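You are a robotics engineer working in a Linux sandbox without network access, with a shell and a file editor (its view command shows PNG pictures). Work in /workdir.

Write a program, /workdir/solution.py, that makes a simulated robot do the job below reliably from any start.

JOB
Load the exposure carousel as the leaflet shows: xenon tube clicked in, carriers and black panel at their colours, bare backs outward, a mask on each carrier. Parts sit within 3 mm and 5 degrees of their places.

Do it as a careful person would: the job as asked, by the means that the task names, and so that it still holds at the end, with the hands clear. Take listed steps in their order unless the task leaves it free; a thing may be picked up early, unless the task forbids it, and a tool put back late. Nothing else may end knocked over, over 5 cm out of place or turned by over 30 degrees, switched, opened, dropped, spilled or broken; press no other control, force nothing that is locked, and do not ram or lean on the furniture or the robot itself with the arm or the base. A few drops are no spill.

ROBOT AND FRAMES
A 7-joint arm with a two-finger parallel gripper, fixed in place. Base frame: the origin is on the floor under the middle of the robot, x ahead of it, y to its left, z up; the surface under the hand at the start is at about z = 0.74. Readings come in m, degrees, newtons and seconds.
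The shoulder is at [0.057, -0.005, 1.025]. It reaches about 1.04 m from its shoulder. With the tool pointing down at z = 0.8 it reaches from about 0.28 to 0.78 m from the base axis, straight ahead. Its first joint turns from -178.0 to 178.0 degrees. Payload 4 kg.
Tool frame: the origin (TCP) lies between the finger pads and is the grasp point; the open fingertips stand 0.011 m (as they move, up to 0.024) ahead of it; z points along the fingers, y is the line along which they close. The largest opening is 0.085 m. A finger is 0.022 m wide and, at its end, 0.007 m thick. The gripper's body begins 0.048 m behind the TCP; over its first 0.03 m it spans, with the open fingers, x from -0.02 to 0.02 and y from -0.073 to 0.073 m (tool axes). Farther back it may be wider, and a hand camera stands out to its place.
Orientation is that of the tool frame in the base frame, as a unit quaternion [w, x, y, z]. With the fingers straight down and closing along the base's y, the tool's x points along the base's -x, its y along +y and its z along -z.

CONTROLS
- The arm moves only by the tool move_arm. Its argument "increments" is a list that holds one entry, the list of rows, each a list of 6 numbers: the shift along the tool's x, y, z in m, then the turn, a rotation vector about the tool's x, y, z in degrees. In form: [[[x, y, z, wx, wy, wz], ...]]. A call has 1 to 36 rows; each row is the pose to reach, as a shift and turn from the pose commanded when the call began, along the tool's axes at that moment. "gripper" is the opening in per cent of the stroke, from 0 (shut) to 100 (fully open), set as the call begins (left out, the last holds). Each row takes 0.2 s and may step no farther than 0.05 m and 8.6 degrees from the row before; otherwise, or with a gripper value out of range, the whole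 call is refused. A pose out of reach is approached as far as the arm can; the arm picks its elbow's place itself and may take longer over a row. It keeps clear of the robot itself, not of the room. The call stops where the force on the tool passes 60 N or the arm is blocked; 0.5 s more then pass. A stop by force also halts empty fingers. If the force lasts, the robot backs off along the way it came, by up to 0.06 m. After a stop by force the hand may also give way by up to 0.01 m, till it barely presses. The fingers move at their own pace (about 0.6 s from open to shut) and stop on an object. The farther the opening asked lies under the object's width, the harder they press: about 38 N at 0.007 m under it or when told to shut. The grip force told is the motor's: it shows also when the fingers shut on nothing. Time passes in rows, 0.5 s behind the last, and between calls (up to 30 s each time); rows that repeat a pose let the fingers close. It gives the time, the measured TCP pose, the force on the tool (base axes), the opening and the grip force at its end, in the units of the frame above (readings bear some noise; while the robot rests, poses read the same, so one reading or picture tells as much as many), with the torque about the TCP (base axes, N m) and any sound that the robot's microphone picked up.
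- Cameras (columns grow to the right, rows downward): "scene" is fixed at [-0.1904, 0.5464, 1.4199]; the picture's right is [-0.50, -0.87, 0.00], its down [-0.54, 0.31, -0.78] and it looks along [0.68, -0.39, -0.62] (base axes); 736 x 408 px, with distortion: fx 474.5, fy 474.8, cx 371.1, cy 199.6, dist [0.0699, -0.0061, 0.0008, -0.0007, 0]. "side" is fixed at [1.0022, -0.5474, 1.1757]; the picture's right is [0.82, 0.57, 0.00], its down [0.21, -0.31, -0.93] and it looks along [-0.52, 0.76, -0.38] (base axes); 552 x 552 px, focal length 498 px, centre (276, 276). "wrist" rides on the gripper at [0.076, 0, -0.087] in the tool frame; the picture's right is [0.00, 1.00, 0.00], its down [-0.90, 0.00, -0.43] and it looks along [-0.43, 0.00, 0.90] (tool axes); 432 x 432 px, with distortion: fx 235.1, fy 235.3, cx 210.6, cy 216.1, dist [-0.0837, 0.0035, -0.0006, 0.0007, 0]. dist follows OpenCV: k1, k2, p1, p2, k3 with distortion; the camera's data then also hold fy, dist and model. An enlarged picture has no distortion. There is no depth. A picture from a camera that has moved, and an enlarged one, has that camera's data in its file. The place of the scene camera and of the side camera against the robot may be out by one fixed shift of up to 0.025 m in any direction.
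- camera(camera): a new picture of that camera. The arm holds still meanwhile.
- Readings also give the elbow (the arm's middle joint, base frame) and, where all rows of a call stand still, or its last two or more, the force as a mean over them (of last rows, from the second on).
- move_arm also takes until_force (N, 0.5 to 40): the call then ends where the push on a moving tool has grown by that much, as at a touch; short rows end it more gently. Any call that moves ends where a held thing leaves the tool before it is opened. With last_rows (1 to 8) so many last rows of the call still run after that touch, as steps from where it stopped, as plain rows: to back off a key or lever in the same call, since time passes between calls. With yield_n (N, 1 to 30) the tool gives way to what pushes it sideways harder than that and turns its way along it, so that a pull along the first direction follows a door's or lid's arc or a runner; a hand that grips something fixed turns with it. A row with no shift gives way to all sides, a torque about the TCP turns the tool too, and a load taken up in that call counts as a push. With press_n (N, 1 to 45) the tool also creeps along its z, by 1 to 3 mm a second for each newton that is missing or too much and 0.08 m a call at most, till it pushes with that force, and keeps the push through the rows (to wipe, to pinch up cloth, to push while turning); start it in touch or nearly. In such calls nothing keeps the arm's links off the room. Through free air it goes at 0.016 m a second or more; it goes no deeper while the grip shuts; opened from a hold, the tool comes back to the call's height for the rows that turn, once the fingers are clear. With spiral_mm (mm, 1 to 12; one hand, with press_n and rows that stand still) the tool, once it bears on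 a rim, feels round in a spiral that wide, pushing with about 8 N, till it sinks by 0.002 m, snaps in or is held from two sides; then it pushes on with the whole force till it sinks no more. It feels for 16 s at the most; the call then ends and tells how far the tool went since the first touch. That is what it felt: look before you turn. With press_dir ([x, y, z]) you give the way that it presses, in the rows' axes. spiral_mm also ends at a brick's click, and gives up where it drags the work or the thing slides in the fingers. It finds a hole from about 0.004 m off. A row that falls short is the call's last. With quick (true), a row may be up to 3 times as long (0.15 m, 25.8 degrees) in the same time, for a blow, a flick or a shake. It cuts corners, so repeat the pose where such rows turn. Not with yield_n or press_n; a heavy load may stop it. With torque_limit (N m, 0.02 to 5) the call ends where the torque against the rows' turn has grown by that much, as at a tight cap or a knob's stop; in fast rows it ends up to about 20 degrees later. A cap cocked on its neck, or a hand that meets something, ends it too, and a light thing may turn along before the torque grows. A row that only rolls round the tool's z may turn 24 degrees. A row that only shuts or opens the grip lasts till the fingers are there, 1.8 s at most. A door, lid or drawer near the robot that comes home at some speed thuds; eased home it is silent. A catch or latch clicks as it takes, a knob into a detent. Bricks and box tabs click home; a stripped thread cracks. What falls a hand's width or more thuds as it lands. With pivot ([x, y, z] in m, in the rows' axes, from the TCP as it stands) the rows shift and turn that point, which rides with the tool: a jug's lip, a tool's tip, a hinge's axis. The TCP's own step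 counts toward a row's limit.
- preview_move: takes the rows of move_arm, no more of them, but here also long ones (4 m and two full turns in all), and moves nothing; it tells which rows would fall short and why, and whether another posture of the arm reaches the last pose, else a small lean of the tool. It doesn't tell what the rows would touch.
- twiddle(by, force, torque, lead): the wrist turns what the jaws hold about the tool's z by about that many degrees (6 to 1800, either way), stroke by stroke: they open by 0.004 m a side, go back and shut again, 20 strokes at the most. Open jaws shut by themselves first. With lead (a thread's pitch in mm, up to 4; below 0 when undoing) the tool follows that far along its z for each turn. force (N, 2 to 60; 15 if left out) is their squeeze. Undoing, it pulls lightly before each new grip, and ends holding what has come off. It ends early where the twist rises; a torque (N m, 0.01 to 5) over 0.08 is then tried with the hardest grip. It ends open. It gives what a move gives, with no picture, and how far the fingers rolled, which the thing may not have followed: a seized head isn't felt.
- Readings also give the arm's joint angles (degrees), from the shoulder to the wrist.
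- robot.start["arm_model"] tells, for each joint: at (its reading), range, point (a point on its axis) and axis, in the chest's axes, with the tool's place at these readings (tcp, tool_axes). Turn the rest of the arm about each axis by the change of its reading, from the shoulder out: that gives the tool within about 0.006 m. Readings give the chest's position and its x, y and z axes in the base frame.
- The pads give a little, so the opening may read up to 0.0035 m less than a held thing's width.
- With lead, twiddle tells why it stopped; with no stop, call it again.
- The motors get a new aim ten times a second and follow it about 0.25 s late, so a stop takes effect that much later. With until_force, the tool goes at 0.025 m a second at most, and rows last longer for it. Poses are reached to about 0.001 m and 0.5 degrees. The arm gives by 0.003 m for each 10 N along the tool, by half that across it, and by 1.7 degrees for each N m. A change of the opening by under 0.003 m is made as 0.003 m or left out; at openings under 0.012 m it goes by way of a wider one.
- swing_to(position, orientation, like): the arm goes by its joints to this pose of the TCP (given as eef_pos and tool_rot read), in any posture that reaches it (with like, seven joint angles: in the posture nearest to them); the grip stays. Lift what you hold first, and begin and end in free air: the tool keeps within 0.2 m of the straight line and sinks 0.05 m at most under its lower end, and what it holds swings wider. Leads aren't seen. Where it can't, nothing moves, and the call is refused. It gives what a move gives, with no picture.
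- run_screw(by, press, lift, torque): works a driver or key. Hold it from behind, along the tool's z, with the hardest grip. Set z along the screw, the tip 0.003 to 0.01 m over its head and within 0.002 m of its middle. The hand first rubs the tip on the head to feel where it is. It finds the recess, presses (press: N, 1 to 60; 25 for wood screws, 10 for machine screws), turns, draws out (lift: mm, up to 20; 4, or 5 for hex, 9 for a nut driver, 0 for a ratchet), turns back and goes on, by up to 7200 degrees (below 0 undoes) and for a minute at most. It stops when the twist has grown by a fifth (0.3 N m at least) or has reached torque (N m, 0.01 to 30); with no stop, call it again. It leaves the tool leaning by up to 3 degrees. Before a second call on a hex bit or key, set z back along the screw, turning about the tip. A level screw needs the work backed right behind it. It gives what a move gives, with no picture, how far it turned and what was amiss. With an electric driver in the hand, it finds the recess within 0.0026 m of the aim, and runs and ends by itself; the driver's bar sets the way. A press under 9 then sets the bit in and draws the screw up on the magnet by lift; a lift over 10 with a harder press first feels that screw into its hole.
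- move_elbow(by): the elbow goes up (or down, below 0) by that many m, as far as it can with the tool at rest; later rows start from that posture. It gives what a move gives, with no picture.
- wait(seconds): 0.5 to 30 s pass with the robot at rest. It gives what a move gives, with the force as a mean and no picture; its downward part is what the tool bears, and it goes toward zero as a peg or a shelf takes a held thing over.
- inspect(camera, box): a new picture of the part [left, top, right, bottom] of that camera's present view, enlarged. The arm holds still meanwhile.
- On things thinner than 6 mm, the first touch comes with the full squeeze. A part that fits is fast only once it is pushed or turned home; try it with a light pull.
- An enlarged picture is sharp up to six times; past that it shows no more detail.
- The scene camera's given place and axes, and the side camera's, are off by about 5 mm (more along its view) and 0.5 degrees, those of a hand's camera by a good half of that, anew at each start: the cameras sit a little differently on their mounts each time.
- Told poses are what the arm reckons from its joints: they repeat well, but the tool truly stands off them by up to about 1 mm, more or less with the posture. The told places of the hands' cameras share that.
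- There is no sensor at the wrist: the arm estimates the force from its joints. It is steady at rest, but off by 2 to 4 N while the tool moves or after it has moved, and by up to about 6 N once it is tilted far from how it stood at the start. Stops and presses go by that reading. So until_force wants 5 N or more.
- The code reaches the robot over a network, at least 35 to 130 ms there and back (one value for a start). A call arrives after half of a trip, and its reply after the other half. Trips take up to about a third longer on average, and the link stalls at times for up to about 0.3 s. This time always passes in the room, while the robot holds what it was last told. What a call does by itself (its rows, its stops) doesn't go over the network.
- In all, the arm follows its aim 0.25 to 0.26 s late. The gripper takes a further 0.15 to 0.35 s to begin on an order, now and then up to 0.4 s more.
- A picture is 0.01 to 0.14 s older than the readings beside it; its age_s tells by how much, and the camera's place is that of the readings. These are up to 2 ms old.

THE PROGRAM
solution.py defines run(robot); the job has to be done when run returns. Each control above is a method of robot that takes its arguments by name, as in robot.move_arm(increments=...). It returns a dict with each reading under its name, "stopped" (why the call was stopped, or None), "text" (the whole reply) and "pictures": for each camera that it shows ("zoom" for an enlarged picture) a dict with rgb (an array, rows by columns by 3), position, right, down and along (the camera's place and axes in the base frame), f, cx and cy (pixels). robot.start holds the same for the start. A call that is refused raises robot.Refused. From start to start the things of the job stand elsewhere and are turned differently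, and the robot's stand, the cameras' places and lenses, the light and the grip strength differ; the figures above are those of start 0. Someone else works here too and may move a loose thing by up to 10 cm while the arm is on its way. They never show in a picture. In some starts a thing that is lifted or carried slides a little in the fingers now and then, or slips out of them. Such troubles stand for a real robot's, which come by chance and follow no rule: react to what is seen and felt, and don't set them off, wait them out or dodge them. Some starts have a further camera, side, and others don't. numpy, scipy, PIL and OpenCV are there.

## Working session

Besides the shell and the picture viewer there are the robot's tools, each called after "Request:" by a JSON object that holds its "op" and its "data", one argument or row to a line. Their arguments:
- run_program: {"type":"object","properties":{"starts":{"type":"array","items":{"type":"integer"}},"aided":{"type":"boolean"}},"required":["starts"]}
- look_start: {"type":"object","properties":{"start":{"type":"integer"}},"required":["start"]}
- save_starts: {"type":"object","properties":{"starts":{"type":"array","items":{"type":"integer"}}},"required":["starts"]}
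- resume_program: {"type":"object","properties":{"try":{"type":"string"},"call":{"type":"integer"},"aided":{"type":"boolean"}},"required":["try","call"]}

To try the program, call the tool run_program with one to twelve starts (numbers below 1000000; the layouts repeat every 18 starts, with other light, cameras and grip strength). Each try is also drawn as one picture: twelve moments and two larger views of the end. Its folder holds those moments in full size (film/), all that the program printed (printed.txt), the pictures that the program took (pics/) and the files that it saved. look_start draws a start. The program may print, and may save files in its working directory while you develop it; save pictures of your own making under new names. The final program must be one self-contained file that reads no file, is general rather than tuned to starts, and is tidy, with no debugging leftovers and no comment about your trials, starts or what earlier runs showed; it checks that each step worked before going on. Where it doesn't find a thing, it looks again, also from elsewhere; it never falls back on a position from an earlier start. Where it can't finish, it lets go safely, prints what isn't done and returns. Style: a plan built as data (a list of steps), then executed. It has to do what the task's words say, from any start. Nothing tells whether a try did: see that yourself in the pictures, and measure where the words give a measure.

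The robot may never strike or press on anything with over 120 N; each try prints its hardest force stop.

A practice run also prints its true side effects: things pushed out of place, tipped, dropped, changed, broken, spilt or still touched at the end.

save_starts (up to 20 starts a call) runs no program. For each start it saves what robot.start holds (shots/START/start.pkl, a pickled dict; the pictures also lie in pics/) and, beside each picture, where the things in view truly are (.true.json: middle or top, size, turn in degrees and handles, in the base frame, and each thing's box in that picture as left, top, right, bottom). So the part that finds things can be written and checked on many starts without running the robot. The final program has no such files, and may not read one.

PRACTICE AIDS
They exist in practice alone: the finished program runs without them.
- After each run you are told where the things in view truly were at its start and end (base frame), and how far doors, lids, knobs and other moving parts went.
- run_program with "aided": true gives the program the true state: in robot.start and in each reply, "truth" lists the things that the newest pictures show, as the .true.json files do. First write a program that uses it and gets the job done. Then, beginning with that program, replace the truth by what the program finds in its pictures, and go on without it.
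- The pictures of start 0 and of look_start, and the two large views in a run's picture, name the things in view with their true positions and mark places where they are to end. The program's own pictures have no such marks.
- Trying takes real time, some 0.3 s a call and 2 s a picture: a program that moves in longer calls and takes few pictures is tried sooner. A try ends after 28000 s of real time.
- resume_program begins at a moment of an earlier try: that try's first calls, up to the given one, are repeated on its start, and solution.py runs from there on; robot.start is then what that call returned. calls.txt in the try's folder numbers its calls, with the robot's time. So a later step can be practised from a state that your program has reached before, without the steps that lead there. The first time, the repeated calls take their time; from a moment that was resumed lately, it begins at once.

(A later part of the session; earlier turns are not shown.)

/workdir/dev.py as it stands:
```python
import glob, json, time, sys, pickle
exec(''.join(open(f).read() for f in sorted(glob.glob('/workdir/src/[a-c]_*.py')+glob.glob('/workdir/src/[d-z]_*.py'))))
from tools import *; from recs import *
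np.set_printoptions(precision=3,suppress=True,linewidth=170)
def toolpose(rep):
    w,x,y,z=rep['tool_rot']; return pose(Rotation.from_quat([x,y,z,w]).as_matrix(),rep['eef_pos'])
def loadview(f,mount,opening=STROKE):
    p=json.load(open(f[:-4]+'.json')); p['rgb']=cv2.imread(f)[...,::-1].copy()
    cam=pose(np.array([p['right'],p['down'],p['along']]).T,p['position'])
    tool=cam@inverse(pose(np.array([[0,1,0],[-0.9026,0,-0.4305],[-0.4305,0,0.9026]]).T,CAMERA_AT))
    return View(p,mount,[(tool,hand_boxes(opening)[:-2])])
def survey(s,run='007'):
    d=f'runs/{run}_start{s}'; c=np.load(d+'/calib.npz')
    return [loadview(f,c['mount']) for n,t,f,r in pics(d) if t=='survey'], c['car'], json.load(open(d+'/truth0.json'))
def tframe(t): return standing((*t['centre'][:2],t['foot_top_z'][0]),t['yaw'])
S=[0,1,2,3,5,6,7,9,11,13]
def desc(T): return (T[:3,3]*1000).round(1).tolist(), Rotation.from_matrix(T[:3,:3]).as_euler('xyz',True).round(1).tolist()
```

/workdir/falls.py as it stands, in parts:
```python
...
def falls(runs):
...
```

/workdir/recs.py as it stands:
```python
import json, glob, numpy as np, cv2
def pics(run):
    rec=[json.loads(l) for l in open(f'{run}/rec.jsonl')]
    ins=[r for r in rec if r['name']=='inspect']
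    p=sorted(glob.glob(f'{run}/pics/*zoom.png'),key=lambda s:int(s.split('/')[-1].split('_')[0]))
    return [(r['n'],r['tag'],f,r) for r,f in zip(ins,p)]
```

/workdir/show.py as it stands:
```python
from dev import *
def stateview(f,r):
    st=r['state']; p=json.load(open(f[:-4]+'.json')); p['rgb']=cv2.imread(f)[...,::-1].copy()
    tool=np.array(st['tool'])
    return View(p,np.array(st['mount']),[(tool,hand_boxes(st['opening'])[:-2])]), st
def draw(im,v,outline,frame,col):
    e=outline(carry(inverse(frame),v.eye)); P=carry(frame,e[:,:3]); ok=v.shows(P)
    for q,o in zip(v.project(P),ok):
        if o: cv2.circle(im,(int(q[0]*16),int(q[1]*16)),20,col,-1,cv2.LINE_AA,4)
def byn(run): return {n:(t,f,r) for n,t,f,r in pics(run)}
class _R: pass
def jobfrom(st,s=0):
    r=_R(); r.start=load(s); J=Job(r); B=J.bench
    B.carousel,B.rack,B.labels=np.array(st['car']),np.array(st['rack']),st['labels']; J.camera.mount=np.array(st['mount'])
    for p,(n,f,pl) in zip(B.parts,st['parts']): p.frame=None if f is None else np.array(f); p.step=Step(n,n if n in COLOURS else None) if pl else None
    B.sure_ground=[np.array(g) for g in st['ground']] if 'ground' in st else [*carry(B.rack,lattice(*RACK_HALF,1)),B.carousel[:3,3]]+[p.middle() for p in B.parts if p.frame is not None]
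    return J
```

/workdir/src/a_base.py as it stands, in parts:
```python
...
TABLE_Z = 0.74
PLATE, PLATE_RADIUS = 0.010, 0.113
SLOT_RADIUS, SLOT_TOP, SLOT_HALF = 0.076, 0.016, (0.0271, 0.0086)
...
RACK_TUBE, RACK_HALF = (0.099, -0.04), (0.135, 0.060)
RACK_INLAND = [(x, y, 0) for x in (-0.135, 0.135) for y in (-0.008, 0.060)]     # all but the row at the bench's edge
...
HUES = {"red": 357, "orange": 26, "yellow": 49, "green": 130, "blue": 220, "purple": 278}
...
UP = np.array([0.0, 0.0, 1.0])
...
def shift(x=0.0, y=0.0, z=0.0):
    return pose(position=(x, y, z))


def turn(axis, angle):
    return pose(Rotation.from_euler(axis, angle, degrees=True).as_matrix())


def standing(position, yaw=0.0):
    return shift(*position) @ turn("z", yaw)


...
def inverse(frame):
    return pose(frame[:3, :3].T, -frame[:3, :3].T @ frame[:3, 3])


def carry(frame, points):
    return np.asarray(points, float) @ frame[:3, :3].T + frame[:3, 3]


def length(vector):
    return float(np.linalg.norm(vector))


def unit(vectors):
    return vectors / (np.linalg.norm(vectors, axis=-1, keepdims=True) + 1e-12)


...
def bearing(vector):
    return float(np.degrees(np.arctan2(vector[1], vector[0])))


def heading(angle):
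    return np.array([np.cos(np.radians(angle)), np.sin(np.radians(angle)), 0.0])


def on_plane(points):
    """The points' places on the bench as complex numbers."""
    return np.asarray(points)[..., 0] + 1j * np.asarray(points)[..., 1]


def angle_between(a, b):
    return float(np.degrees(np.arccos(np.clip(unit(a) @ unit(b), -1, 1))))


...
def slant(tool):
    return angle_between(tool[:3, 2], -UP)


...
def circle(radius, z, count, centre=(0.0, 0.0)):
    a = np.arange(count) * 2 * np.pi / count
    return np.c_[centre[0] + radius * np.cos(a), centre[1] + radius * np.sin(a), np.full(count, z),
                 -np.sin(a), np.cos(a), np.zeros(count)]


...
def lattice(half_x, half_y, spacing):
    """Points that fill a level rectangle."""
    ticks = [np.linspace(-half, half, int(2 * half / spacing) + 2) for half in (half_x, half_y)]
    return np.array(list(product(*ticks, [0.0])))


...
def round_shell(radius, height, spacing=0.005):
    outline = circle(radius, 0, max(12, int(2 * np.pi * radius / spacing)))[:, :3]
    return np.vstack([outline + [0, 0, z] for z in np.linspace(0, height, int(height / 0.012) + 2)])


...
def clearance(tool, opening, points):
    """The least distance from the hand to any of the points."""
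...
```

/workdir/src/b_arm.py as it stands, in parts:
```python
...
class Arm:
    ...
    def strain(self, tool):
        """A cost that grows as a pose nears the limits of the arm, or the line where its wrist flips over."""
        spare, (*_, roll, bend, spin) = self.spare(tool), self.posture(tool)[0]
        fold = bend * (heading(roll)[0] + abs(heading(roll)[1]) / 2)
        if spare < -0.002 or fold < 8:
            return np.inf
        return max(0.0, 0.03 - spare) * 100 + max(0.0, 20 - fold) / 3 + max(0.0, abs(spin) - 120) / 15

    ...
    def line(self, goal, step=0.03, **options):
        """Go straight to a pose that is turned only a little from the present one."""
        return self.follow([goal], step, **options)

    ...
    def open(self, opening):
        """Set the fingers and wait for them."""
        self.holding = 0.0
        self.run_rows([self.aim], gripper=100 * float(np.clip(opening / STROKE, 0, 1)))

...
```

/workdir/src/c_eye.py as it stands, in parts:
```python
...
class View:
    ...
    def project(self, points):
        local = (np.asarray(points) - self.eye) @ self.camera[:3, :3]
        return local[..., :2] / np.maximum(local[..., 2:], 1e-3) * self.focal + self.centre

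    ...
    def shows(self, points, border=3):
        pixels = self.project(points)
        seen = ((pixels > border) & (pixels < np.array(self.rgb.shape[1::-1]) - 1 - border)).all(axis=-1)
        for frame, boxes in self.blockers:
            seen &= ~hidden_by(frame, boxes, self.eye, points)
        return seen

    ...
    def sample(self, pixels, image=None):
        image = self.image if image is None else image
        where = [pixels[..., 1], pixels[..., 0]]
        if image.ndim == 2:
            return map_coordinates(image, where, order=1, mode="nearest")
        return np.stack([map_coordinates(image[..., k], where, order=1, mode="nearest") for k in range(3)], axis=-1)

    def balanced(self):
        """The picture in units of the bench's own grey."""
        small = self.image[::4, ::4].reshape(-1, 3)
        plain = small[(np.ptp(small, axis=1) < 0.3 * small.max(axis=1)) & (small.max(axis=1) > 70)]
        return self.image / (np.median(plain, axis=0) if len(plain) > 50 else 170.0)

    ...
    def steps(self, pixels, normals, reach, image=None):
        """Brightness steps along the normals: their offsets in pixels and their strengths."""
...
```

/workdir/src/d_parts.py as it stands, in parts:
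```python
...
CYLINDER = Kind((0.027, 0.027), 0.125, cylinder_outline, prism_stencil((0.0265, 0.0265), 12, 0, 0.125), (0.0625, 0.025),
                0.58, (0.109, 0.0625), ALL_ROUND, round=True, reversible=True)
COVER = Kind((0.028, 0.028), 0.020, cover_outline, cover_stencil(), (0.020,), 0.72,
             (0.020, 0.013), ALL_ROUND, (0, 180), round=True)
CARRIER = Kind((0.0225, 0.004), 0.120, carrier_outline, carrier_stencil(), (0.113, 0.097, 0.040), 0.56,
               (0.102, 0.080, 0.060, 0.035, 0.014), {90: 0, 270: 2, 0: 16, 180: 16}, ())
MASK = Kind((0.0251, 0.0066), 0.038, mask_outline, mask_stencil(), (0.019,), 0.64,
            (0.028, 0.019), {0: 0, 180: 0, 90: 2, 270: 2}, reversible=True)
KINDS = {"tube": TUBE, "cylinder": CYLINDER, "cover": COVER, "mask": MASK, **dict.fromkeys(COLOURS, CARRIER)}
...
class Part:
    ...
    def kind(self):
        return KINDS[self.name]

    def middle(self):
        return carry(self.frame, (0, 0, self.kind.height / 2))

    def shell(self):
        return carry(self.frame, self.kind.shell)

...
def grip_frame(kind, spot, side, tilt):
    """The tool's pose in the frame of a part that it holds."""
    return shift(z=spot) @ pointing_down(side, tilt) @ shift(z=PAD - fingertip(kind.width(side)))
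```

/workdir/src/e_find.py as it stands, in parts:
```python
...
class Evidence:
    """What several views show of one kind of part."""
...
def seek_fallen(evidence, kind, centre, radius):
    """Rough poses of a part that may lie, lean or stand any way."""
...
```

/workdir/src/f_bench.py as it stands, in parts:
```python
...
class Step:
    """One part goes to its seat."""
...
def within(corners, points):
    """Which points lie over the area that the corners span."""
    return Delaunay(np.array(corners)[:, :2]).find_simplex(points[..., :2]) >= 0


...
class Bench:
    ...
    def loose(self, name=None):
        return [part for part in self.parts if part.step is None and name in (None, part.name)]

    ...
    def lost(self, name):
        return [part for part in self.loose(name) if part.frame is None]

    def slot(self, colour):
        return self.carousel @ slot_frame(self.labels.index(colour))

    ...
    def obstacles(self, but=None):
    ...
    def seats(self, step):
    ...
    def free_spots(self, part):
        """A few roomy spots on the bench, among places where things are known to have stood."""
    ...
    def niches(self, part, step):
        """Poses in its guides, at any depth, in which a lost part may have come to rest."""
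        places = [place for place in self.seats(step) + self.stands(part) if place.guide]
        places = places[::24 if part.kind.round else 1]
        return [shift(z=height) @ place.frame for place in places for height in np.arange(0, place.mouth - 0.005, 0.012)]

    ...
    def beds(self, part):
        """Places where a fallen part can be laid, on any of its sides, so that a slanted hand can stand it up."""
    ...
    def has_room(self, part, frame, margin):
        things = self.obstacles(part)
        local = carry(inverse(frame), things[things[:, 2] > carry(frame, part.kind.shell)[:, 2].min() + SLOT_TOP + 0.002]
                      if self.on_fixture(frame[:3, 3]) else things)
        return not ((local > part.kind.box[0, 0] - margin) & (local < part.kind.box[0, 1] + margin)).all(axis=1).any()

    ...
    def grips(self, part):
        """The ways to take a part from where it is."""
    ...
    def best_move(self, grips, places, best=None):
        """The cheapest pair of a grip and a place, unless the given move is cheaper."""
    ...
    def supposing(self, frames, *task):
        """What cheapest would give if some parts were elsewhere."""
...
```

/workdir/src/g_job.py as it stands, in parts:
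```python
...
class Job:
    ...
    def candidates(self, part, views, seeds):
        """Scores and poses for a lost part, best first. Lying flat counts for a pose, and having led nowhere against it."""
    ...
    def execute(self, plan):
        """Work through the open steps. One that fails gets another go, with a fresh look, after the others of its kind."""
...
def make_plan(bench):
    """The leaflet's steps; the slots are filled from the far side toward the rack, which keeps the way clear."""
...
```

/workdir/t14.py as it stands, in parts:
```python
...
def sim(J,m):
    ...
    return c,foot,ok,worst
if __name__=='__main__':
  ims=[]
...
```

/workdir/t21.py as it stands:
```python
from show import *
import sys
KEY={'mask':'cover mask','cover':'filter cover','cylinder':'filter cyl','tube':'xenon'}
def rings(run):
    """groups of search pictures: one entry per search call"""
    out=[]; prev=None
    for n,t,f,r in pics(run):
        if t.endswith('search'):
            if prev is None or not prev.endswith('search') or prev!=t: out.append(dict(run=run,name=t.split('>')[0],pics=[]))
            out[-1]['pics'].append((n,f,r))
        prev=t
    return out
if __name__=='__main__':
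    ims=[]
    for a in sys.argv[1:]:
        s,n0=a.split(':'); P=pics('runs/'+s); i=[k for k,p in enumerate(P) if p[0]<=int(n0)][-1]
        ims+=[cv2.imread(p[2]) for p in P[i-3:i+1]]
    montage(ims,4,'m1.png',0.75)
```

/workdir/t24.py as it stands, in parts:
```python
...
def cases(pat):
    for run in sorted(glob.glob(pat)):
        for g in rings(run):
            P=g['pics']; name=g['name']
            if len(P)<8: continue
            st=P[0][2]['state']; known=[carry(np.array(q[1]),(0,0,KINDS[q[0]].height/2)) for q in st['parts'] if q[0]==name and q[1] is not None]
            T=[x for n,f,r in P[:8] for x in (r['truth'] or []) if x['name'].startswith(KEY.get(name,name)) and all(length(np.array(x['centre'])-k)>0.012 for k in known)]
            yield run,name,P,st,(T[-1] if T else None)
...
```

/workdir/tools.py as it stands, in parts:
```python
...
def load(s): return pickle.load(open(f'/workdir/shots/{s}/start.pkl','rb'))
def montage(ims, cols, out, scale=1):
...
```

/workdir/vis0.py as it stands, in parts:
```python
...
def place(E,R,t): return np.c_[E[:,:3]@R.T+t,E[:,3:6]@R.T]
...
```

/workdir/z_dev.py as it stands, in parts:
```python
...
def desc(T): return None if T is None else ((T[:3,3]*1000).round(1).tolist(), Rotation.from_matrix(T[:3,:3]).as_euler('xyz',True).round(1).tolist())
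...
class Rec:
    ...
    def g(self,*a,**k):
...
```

View /workdir/m1.png

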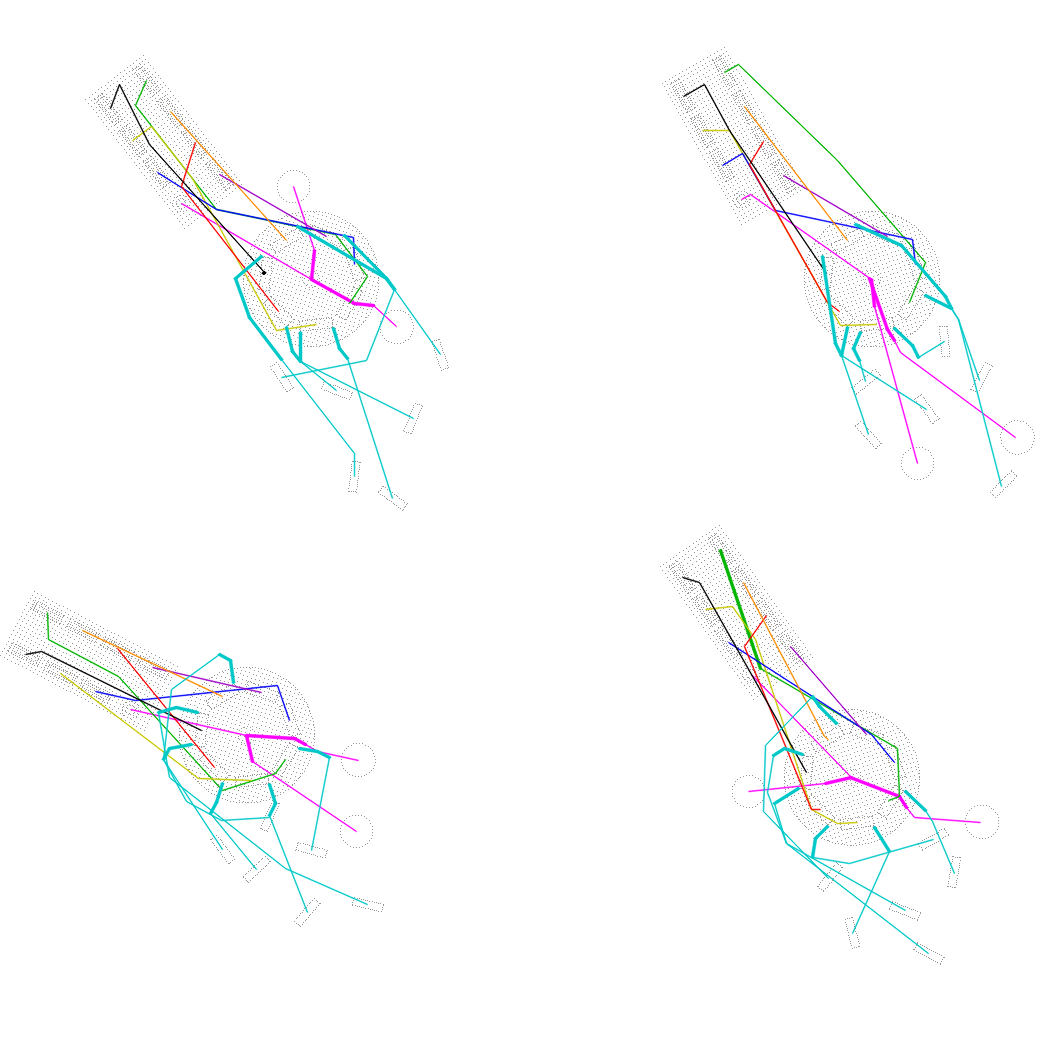

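```bash
cd /workdir && cat t18.py x_data.py; python3 - <<'E'
from recs import *
P=pics('runs/010_start5'); print([(p[0],p[1]) for p in P][18:40])
E
```

```text
from falls import *
which=sys.argv[1].split(','); F=falls(sorted(glob.glob(sys.argv[2] if len(sys.argv)>2 else 'runs/010_*')))
for i,f in enumerate(F):
    t=f['true']
    if not t or t['centre'][2]<.7 or not (f['name'] in which or 'carrier' in which and f['name'] in HUES): continue
    V=[stateview(fn,r)[0] for n,fn,r in f['g']]; k=KINDS[f['name']]; t0=time.time()
    nv=sum(v.shows(np.array([t['centre']]),20)[0] for v in V)
    if nv<2: continue
    J=jobfrom(f['state']); B=J.bench; part=[p for p in B.parts if p.name==f['name'] and p.frame is None][0]
    C=J.candidates(part,V,seek_fallen(Evidence(V,f['name'],B.floor),k,f['spot'],0.18))
    kn=[np.array(o['true']['centre']) for o in F[:i] if o['run']==f['run'] and o['true']]
    C=[(s,c) for s,c in C if all(length(carry(c,(0,0,k.height/2))-q)>0.015 for q in kn)]
    C=distinct([c for s,c in C],np.array([s for s,c in C]),[(0,0,k.height/2)],0.015) if C else C; d=[length(carry(c,(0,0,k.height/2))-t['centre']) for s,c in C]
    j=int(np.argmin(d)) if d else -1
    tl=angle_between(C[j][1][:3,2],UP) if C else 0
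    print(i,f['name'][:3],'v%d'%nv,'t%d/%.0f'%(t['tilt'],tl),'r%d'%j,'d%.0f'%(d[j]*1000) if d else '',*['%.0f'%(100*s) for s,c in C[:max(2,min(j+1,4))]],'%.0fs'%(time.time()-t0),flush=True,end='; ')

def _run(robot):
    J=Job(robot); J.find_carousel(); J.take_stock(KINDS); B=J.bench
    rng=np.random.default_rng(int(abs(B.carousel[0,3])*1e6))
    for step in make_plan(B):
        try:
            m=B.next_move(step); p=m.grip.part; p.frame=p.frame@m.grip.flip
            J.arm.open(STROKE); J.examine(m.grip); J.pick(m.grip)
            DROP['at']=rng.uniform(0.06,0.33)
            J.bring(p,shift(z=m.place.mouth+0.025)@m.place.frame@inverse(J.held))
            DROP['at']=None; J.arm.open(m.grip.opening); raise Slipped('x')
        except Slipped:
            DROP['at']=None; spot=J.arm.tool[:3,3].copy(); J.held=None; p.frame=None; p.placed=True
            J.arm.open(STROKE); TAG.append('fallen:%s:%.4f:%.4f:%.4f'%(step.part,*spot)); J.camera.look_round(spot,0.14); TAG.pop()
        except Trouble as e:
            log('skip',step,e); J.arm.rise(TRAVEL_Z)
    TAG.append('last'); az=bearing(B.carousel[:3,3]-J.arm.shoulder)
    for o,r in SURVEYS[0]: J.camera.overlook(az+o,r)
[(55, 'examine'), (72, 'fallen:tube:0.3306:0.3906:0.9405'), (75, 'fallen:tube:0.3306:0.3906:0.9405'), (77, 'fallen:tube:0.3306:0.3906:0.9405'), (79, 'fallen:tube:0.3306:0.3906:0.9405'), (82, 'examine'), (85, 'examine'), (95, 'fallen:cylinder:0.5228:0.3931:1.0212'), (97, 'fallen:cylinder:0.5228:0.3931:1.0212'), (99, 'fallen:cylinder:0.5228:0.3931:1.0212'), (102, 'fallen:cylinder:0.5228:0.3931:1.0212'), (105, 'examine'), (108, 'examine'), (119, 'examine'), (122, 'examine'), (140, 'fallen:blue:0.2913:0.4424:0.9897'), (142, 'fallen:blue:0.2913:0.4424:0.9897'), (144, 'fallen:blue:0.2913:0.4424:0.9897'), (146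, 'fallen:blue:0.2913:0.4424:0.9897'), (149, 'examine'), (152, 'examine'), (170, 'fallen:yellow:0.3281:0.4180:1.0159')]
```

```bash
cd /workdir && cat > t25.py <<'E'
# cache found poses of recorded falls
from falls import *
import t24
out=[]
if sys.argv[1]=='a':
  F=falls(sorted(glob.glob('runs/010_*')))
  for i,f in enumerate(F):
    t=f['true']
    if not t or t['centre'][2]<.7: continue
    V=[stateview(fn,r)[0] for n,fn,r in f['g']]; k=KINDS[f['name']]
    if sum(v.shows(np.array([t['centre']]),20)[0] for v in V)<2: continue
    J=jobfrom(f['state']); B=J.bench; part=[p for p in B.parts if p.name==f['name'] and p.frame is None][0]
    C=J.candidates(part,V,seek_fallen(Evidence(V,f['name'],B.floor),k,f['spot'],0.18))
    C=[(s,c) for s,c in C if length(carry(c,(0,0,k.height/2))-t['centre'])<0.008]
    if C: out.append(dict(tag='010_%s_%d'%(f['run'][14:],i),s=int(f['run'][14:]),st=f['state'],name=f['name'],frame=C[0][1],score=C[0][0],tilt=t['tilt']))
else:
  for run,name,P,st,t in t24.cases('runs/012_*'):
    if P[0][0]>880 and name!='orange': continue
    J=jobfrom(st); B=J.bench; k=KINDS[name]; part=B.lost(name)[0]
    V=[stateview(f,r)[0] for n,f,r in P[:8]]; spot=np.mean([v.eye for v in V[:4]],axis=0); spot[2]=TABLE_Z
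    step=Step(name,name if k is CARRIER else None,mouth=SLOT_TOP)
    C=J.candidates(part,V[:4],seek_fallen(Evidence(V[:4],name,B.floor),k,spot,0.18)+(B.niches(part,step) if k is not MASK else []))
    C=J.candidates(part,V[4:]+V[:4:2],[f for s,f in C if length(f[:3,3]-C[0][1][:3,3])<0.07]*2)
    if C[0][0]>0.5: out.append(dict(tag='012_%s_%d'%(run[14:],P[0][0]),s=int(run[14:]),st=st,name=name,frame=C[0][1],score=C[0][0],tilt=t and t['tilt']))
pickle.dump(out,open('falls_%s.pkl'%sys.argv[1],'wb')); print(len(out))
E
(timeout 575 python3 t25.py a > o1.txt 2>&1 & timeout 575 python3 t25.py b > o2.txt 2>&1; wait); tail -n 5 o1.txt o2.txt
```

```text
==> o1.txt <==
73

==> o2.txt <==
40
```

```bash
cd /workdir && cat > t26.py <<'E'
from t14 import *
def setup(c):
    st=dict(c['st']); st.pop('ground',None); J=jobfrom(st,c['s']); B=J.bench
    B.sure_ground=[*carry(B.rack,RACK_INLAND),B.carousel[:3,3]]+[np.array([*t['centre'][:2],.74]) for t in json.load(open('runs/%s_start%d/truth0.json'%(c['tag'][:3],c['s']))) if t['name'][:6] in('cover ','filter')]
    plan=make_plan(B); steps={(s.part,s.slot):s for s in plan}
    part=[p for p in B.parts if p.name==c['name'] and p.frame is None][0]; part.frame=c['frame']; part.step=None
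    if c['tag'][:3]=='010':   # rebuild the state as it would be at that step
        for s in plan:
            if s.part==c['name']: break
            p=next(p for p in B.parts if p.name==s.part); p.frame=B.seats(s)[0].frame; p.step=s
        for p in B.parts:
            if p.frame is None and p.kind is CARRIER: p.frame=B.slot(p.name); p.step=steps[p.name,p.name]
            elif p.frame is None: p.step=Step('x')
        part.step=None
    else:
        for p in B.parts:
            if p.step: p.step=steps[p.name,p.name if p.kind is CARRIER else None] if p.kind is not MASK else steps['mask',min(HUES,key=lambda h:length(B.slot(h)[:3,3]-p.frame[:3,3]))]
    return J,plan,part
def solve(c):
    J,plan,part=setup(c); B=J.bench; out=[]
    plan=[s for s in plan if KINDS[s.part] is part.kind and (s.slot is None or next(p for p in B.parts if p.name==s.slot).frame is not None)]
    for s in plan:
        if s.part!=part.name and part.kind is CARRIER: s.failures=0
    plan.sort(key=lambda s:s.part!=part.name)
    def make(m,step):
        p=m.grip.part; sl=slant(p.frame@m.grip.flip@m.grip.hold); cr,foot,ok,w=sim(J,m); p.step=step if m.place.final else None
        if p is part or not m.place.final: out.append('%s%s%.0f%s%s'%('' if p is part else p.name[:3]+':','F' if m.place.final else 'S' if m.place.frame[2,2]>.9 else 'B',m.cost,'' if ok else 'H','' if w<9 else '!'))
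        else: out.append('.')
        if part.step: raise StopIteration
    J.make=make; J.search=lambda p,s:setattr(p,'frame',getattr(p,'was',None)); 
    def lose(self,spot): self.was=self.frame; self.frame=None
    Part.lose=lose; J.sits_right=lambda *a:True
    try: J.execute(plan)
    except StopIteration: pass
    except Trouble as e: out.append('FAIL')
    return ' '.join(out).replace('. ','.')
def cases(): return pickle.load(open('falls_a.pkl','rb'))+pickle.load(open('falls_b.pkl','rb'))
if __name__=='__main__':
  for i,c in enumerate(cases()):
    if len(sys.argv)>2 and str(i) not in sys.argv[2].split(','): continue
    if i%2!=int(sys.argv[1]) and sys.argv[1]!='2': continue
    t=time.time(); print('%d %s t%.0f: %s %.0fs'%(i,c['name'][:3],angle_between(c['frame'][:3,2],UP),solve(c),time.time()-t),end='; ',flush=True)
E
(timeout 575 python3 t26.py 0 > o1.txt 2>&1 & timeout 575 python3 t26.py 1 > o2.txt 2>&1; wait); cat o1.txt; echo; cat o2.txt
```

```text
0 tub t0: F0 1s; 2 cov t180: B63 F11 3s; 4 yel t90: F25 1s; 6 ora t11: F3 1s; 8 gre t19: F4 1s; 10 mas t90: ...S49 F6 13s; 12 tub t24: F1 1s; 14 yel t95: ....FAIL 11s; 16 bla t90: S36 F4 5s; 18 ora t0: F3 5s; 20 mas t90: .....S51 F6 22s; 22 mas t0: F6 1s; 24 mas t88: FAIL 2s; 26 cov t0: F4 0s; 28 yel t0: F5 1s; 30 bla t62: F6 1s; 32 ora t0: F3 0s; 34 mas t90: S49 F6 12s; 36 mas t90: .F23 2s; 38 tub t73: F9 1s; 40 cov t0: F0 1s; 42 yel t0: F5 0s; 44 red t0: F10 1s; 46 gre t89: B65 F22 3s; 48 mas t180: .F6 5s; 50 tub t0: F0 1s; 52 blu t90: B99 S57 F6 9s; 54 yel t8: F16 1s; 56 ora t83: B95 S51 F3 11s; 58 gre t90: B92 S49 F3 9s; 60 mas t101: red:S28 S100 .F6 32s; 62 mas t90: .F23 2s; 64 cyl t97: F21 1s; 66 blu t112: ....FAIL 3s; 68 bla t0: F5 1s; 70 ora t72: F7 1s; 72 mas t90: .F23 2s; 74 yel t90: B66 F23 3s; 76 ora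 t90: B122 F28 3s; 78 ora t90: B70 F28 3s; 80 cyl t0: F0 1s; 82 blu t0: F1 0s; 84 ora t0: F2 0s; 86 mas t90: B62 ...S48 F6H 18s; 88 mas t180: mas:B86 mas:S51 F5 29s; 90 cyl t163: F1 1s; 92 blu t34: gre:B83 ......F6 8s; 94 pur t5: gre:B85 .blu:B194 blu:S51H ....F3 21s; 96 bla t90: F33 1s; 98 mas t90: ....F32 7s; 100 mas t90: ...mas:S47 .S48 F6 34s; 102 yel t90: F28 1s; 104 red t76: blu:B101 blu:S52 ...bla:S24 S57 F9 31s; 106 red t90: S56 F9 2s; 108 pur t90: S158 F21 2s; 110 bla t92: F29 3s; 112 mas t179: F12 7s; 
1 cyl t90: F12 1s; 3 blu t0: F7 1s; 5 red t92: B77 F28 9s; 7 pur t0: F3 0s; 9 mas t2: .....F6 10s; 11 mas t91: ..B63 F23 11s; 13 blu t0: F3 0s; 15 pur t89: ..FAIL 16s; 17 red t0: F8 1s; 19 gre t8: F3 1s; 21 mas t90: ....S48 F6 19s; 23 mas t3: .F6 2s; 25 tub t0: F0 1s; 27 blu t0: F4 1s; 29 pur t8: F3 1s; 31 red t0: F9 0s; 33 gre t6: F3H 0s; 35 mas t57: gre:S26 B115 ..F23 15s; 37 mas t178: F10 3s; 39 cyl t180: F0 1s; 41 blu t7: F11 1s; 43 pur t0: F6 1s; 45 ora t0: F3 1s; 47 mas t90: ....S48 F6 16s; 49 mas t90: ..F24 5s; 51 cov t0: F0 1s; 53 pur t92: B90 S51 F3 8s; 55 red t90: S60 F6 5s; 57 bla t0: F3 0s; 59 mas t90: .....S48 F6 17s; 61 mas t88: ..F23 3s; 63 tub t0: F0 0s; 65 cov t0: F3 1s; 67 yel t90: F22 1s; 69 red t90: .FAIL 8s; 71 mas t90: .....S48 F6 25s; 73 blu t90: B80 F32 7s; 75 red t90: yel:S25 B162 F27 14s; 77 bla t152: B79 F28H 2s; 79 tub t0: F0 1s; 81 cov t0: F4 1s; 83 bla t90: gre:B83 .blu:B91 ..B106 S55 F5 28s; 85 mas t86: F23 1s; 87 mas t180: mas:B86 mas:S55 F10 26s; 89 tub t0: F0 0s; 91 gre t0: F0 1s; 93 yel t85: B64 F20 4s; 95 ora t10: F12 1s; 97 blu t34: S37 F6 2s; 99 mas t90: ...S47 F5 27s; 101 mas t96: S47 F5 15s; 103 blu t90: ....FAIL 16s; 105 red t90: ...S59 F6 6s; 107 pur t5: F1 5s; 109 pur t90: S104 F7 2s; 111 blu t85: ora:S25 B110 S51 F6 12s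; 
```

```bash
cd /workdir && cat > t27.py <<'E'
from t26 import *
C=cases(); ims=[]
for i in map(int,sys.argv[1].split(',')):
    c=C[i]; J,plan,part=setup(c); B=J.bench; m=part.middle()
    a=np.full((330,330,3),255,np.uint8); ims.append(a); px=lambda p:(int(165+(p[0]-m[0])*900),int(165-(p[1]-m[1])*900))
    for q in B.obstacles(part): cv2.circle(a,px(q),0,(0,0,0) if q[2]>.79 else (190,190,190))
    for q in part.shell(): cv2.circle(a,px(q),0,(0,0,255) if carry(inverse(part.frame),q)[2]>.8*part.kind.height else (255,0,0))
    cv2.line(a,px(m),px(m+0.1*unit(J.arm.shoulder-m)),(0,200,0)); cv2.putText(a,str(i),(5,20),0,.6,(0,0,0))
    G=list(B.grips(part))
    print(i,c['tag'],desc(part.frame),'r %.2f'%abs(on_plane(m-J.arm.shoulder)),'z',part.shell()[:,2].min().round(3),part.shell()[:,2].max().round(3),len(G),[(g.spot,g.side,round(slant(part.frame@g.flip@g.hold)),round(g.cost)) for g in sorted(G,key=lambda g:g.cost)[:4]])
montage(ims,3,'m1.png')
E
python3 t27.py 14,24,66,15,69,103
```

```text
14 010_5_18 ([227.0, 503.4, 753.7], [95.1, -4.2, -40.5]) r 0.48 z 0.738 0.759 29 [(0.035, 270, 13, 19), (0.035, 270, 21, 20), (0.08, 90, 13, 20), (0.035, 90, 21, 20)]
24 010_5_29 ([784.1, 206.7, 746.0], [-88.2, -0.2, 13.9]) r 0.75 z 0.739 0.754 0 []
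66 010_9_78 ([414.2, 519.9, 788.1], [111.5, 1.8, -58.5]) r 0.58 z 0.74 0.793 60 [(0.014, 90, 22, 10), (0.06, 90, 14, 10), (0.014, 90, 14, 10), (0.08, 90, 7, 10)]
15 010_5_19 ([442.9, 377.1, 748.5], [88.7, 16.6, 96.0]) r 0.59 z 0.738 0.761 84 [(0.102, 270, 17, 59), (0.102, 90, 17, 60), (0.102, 90, 19, 60), (0.102, 90, 23, 60)]
69 010_9_82 ([488.2, 441.3, 750.8], [90.5, 19.4, -73.0]) r 0.56 z 0.739 0.762 74 [(0.102, 90, 19, 59), (0.102, 90, 21, 60), (0.102, 90, 21, 60), (0.102, 90, 24, 61)]
103 012_9_264 ([539.3, 418.1, 744.0], [90.0, -0.0, 170.1]) r 0.68 z 0.74 0.748 36 [(0.035, 270, 0, 20), (0.035, 90, 0, 21), (0.014, 270, 0, 22), (0.035, 270, 7, 22)]
```

View /workdir/m1.png

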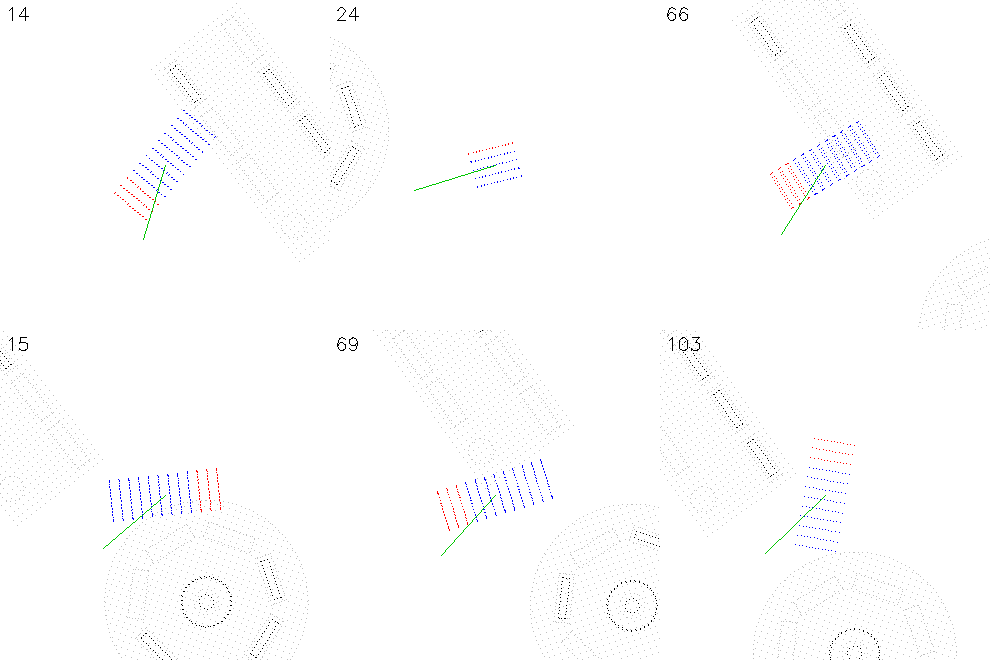

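```bash
cd /workdir && cat > t28.py <<'E'
from t26 import *
C=cases()
for i in map(int,sys.argv[1].split(',')):
    c=C[i]; J,plan,part=setup(c); B=J.bench; step=next(s for s in plan if s.part==part.name)
    G=list(B.grips(part)); P=B.beds(part); print(i,'spots',np.round(B.free_spots(part),2)[:,:2].tolist(),'beds',len(P),'seat room',B.has_room(part,B.seats(step)[0].frame,0.001))
    for _ in range(4):
        m=B.best_move(G,P)
        if not m: print('none'); break
        P.remove(m.place); r=B.supposing({part:m.place.frame},[part],step,(B.stands,)); print('  ',round(m.cost),desc(m.place.frame),r and round(r.cost))
E
python3 t28.py 14,66,15,69,103
```

```text
14 spots [[0.67, 0.13], [0.57, 0.01], [0.49, 0.44]] beds 6 seat room True
none
66 spots [[0.41, 0.36], [0.64, 0.14], [0.64, 0.03]] beds 8 seat room True
none
15 spots [[0.67, 0.13], [0.57, 0.01], [0.49, 0.44]] beds 6 seat room True
none
69 spots [[0.41, 0.36], [0.64, 0.14], [0.64, 0.03]] beds 8 seat room True
none
103 spots [[0.41, 0.36], [0.64, 0.14], [0.64, 0.03]] beds 8 seat room True
none
```

```bash
cd /workdir && cat > t29.py <<'E'
from show import *
def svy(run):
    P=pics(run); V=[stateview(f,r)[0] for n,t,f,r in P if t=='take_stock']; st=[r for n,t,f,r in P if 'examine' in t][0]['state']; return V,st
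def ortho(V,res=0.0028):
    g=np.stack(np.meshgrid(np.arange(1.1,0,-res),np.arange(0.95,-0.45,-res),[TABLE_Z],indexing='ij'),-1)[:,:,0]; p=g.reshape(-1,3)
    A=np.array([np.where(v.shows(p)[:,None],v.sample(v.project(p),v.balanced()),np.nan) for v in V])
    return g,A.reshape(len(V),*g.shape)
if __name__=='__main__':
  import warnings; warnings.simplefilter('ignore'); ims=[]
  for run in sys.argv[1].split(','):
    V,st=svy('runs/'+run); g,A=ortho(V); im=np.clip(np.nan_to_num(np.nanmedian(A,axis=0))*170,0,255).astype(np.uint8)[...,::-1].copy()
    for r in (0.4,0.7): cv2.circle(im,(int(0.955/0.0028),int((1.1-0.057)/0.0028)),int(r/0.0028),(0,0,255))
    ims.append(im)
  montage(ims,3,'m1.png')
E
python3 t29.py 011_start0,011_start2,011_start3,011_start5,012_start7,012_start9
```

```text
(no output)
```

View /workdir/m1.png

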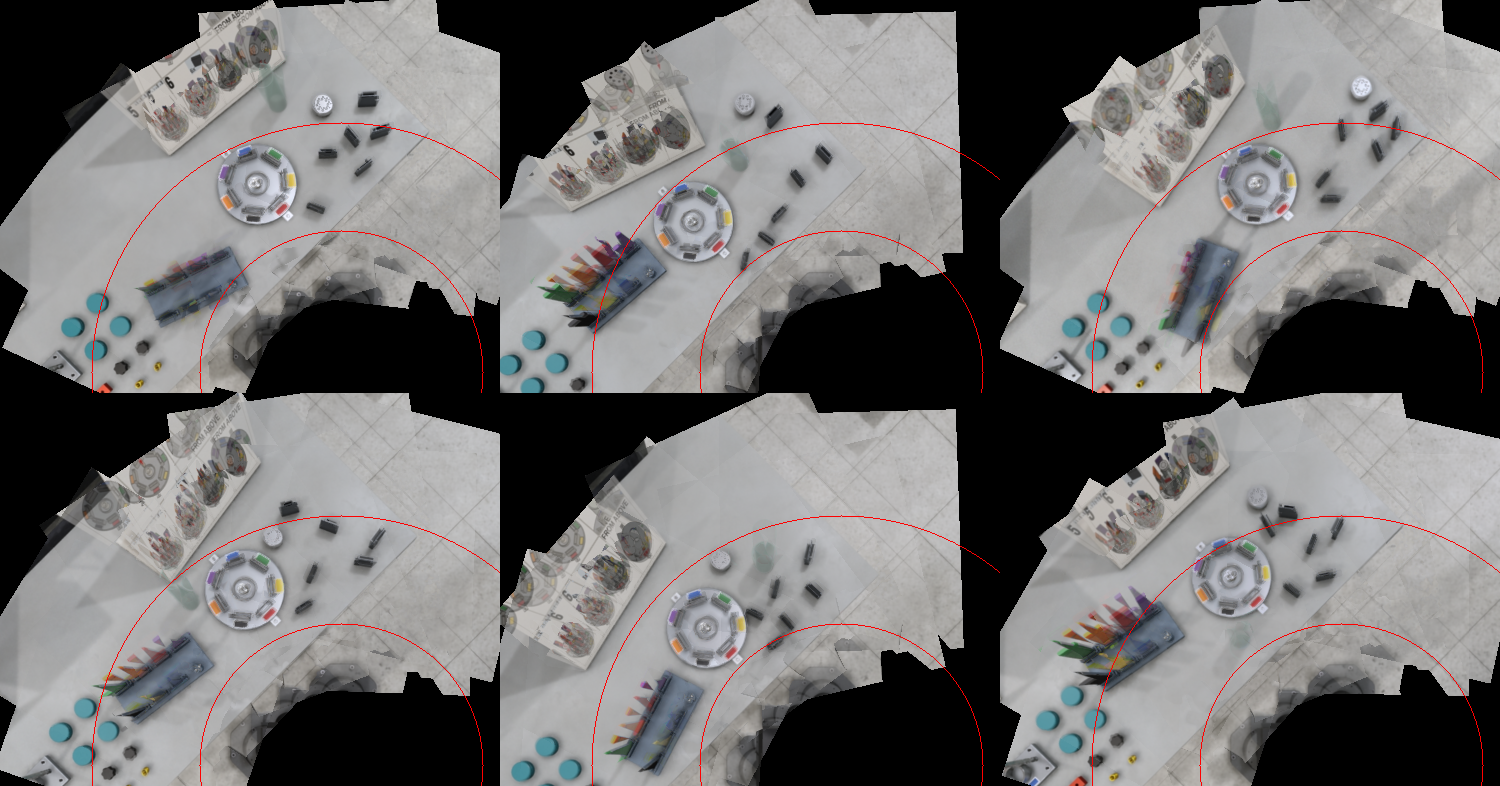

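```bash
cd /workdir && cat t10.py tools.py | head -60; python3 -c "
import json;print(sorted({t['name'] for t in json.load(open('runs/011_start0/truth0.json'))}))"; ls shots shots/0 shots/0/pics
```

```text
from dev import *
class R: pass
for s in S[:]:
    V,car,T=survey(s); r=R(); r.start=load(s); J=Job(r); B=J.bench; B.carousel=car
    B.labels=eval([l for l in open(f'runs/007_start{s}/log.txt') if l.startswith('[')][0].split(']')[0]+']')
    t=time.time(); ok=J.find_rack(V)
    for n in ('cylinder','cover','mask'): J.locate(n,V)
    print(s,ok,[p.name for p in B.parts if p.frame is None],round(time.time()-t,1),end=' '); t=time.time()
    for st in make_plan(B):
      for k in range(3):
        try: m=B.next_move(st)
        except Trouble as e: print('FAIL',st,end=' '); break
        p=m.grip.part; print('%s:%.0f/%d/%.0f%s'%(st.part[:3],m.cost,m.grip.side,slant(p.frame@m.grip.flip@m.grip.hold),'' if m.place.final else '*')+('r%d'%(m.release*1000) if m.release else ''),end=' ')
        p.frame=m.place.frame; p.placed=m.place.final
        if p.placed: break
    print(round(time.time()-t,1))
import pickle, json, numpy as np, cv2
def load(s): return pickle.load(open(f'/workdir/shots/{s}/start.pkl','rb'))
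def montage(ims, cols, out, scale=1):
    ims=[cv2.imread(i) if isinstance(i,str) else i for i in ims]
    h=max(i.shape[0] for i in ims); w=max(i.shape[1] for i in ims)
    rows=(len(ims)+cols-1)//cols
    M=np.zeros((rows*h,cols*w,3),np.uint8)
    for k,i in enumerate(ims):
        M[k//cols*h:k//cols*h+i.shape[0],k%cols*w:k%cols*w+i.shape[1]]=i
    if scale!=1: M=cv2.resize(M,None,fx=scale,fy=scale,interpolation=cv2.INTER_AREA if scale<1 else cv2.INTER_CUBIC)
    cv2.imwrite(out,M)
['black panel', 'blue specimen carrier', 'cover mask', 'filter cover', 'filter cylinder', 'green specimen carrier', 'orange specimen carrier', 'purple specimen carrier', 'red specimen carrier', 'xenon tube', 'yellow specimen carrier']
shots:
0
1
10
11
12
13
14
15
16
17
2
3
4
5
6
7
8
9

shots/0:
pics
start.pkl

shots/0/pics:
000_scene.json
000_scene.png
000_scene.true.json
000_side.json
000_side.png
000_side.true.json
000_wrist.json
000_wrist.png
000_wrist.true.json
```

```bash
cd /workdir && cat > t30.py <<'E'
from t14 import *
def layouts():
    seen={}
    for run in sorted(glob.glob('runs/009_*')+glob.glob('runs/01[0-2]_*')):
        s=int(run.split('start')[1]); st=[r for n,t,f,r in pics(run) if 'examine' in t][0]['state']; seen[s]=st
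    for s,st in sorted(seen.items()):
        st.pop('ground',None); J=jobfrom(st,s); B=J.bench
        B.sure_ground=[*carry(B.rack,RACK_INLAND),B.carousel[:3,3]]+[p.middle() for p in B.parts if p.kind in (MASK,COVER,CYLINDER)]
        for step in make_plan(B)[:3]:
            p=B.loose(step.part)[0]; p.frame=B.seats(step)[0].frame; p.step=step
        yield s,J
if __name__=='__main__':
  for s,J in layouts():
    B=J.bench; part=B.loose('green')[0]; t=time.time()
    things=B.obstacles(part); tree=cKDTree(things[:,:2])
    ground=np.vstack([B.sure_ground,carry(B.rack,lattice(*RACK_HALF,1)),carry(B.carousel,round_shell(PLATE_RADIUS,0))])
    out=[]
    for grow in (0,0.03):
      spots=lattice(.45,.45,.015)+[*B.carousel[:2,3],TABLE_Z]; G=np.vstack([ground]+[ground+grow*heading(bearing(B.carousel[:3,3]-J.arm.shoulder))]); spots=spots[within(G,spots)]
      n=0; ok=0
      for yaw in range(0,360,15):
        foot=carry(turn('z',yaw),lattice(0.0225,0.06,0.01)); room=tree.query((spots[:,None]+foot)[...,:2])[0].min(axis=1)
        for sp in spots[room>0.014]:
            frame=standing(sp+0.004*UP,yaw)@turn('x',90)@shift(z=-.06); n+=1
            tool=frame@grip_frame(CARRIER,0.102,90,-45)
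            ok+=J.arm.strain(tool)+J.arm.strain(shift(z=.04)@tool)<6 and clearance(tool,0.052,things)>0.004
      out.append((n,int(ok)))
    print(s,out,round(time.time()-t,1))
E
python3 t30.py
```

```text
0 [(2478, 129), (3762, 277)] 6.0
1 [(1344, 201), (1514, 218)] 4.1
2 [(2784, 198), (3606, 295)] 5.4
3 [(1930, 122), (3014, 196)] 4.8
4 [(1530, 100), (2544, 183)] 4.4
5 [(454, 4), (864, 25)] 2.5
6 [(660, 67), (1294, 75)] 3.0
7 [(600, 35), (1176, 108)] 2.8
8 [(1160, 74), (1924, 100)] 3.8
9 [(386, 56), (768, 58)] 2.4
10 [(1658, 142), (2096, 154)] 4.0
```

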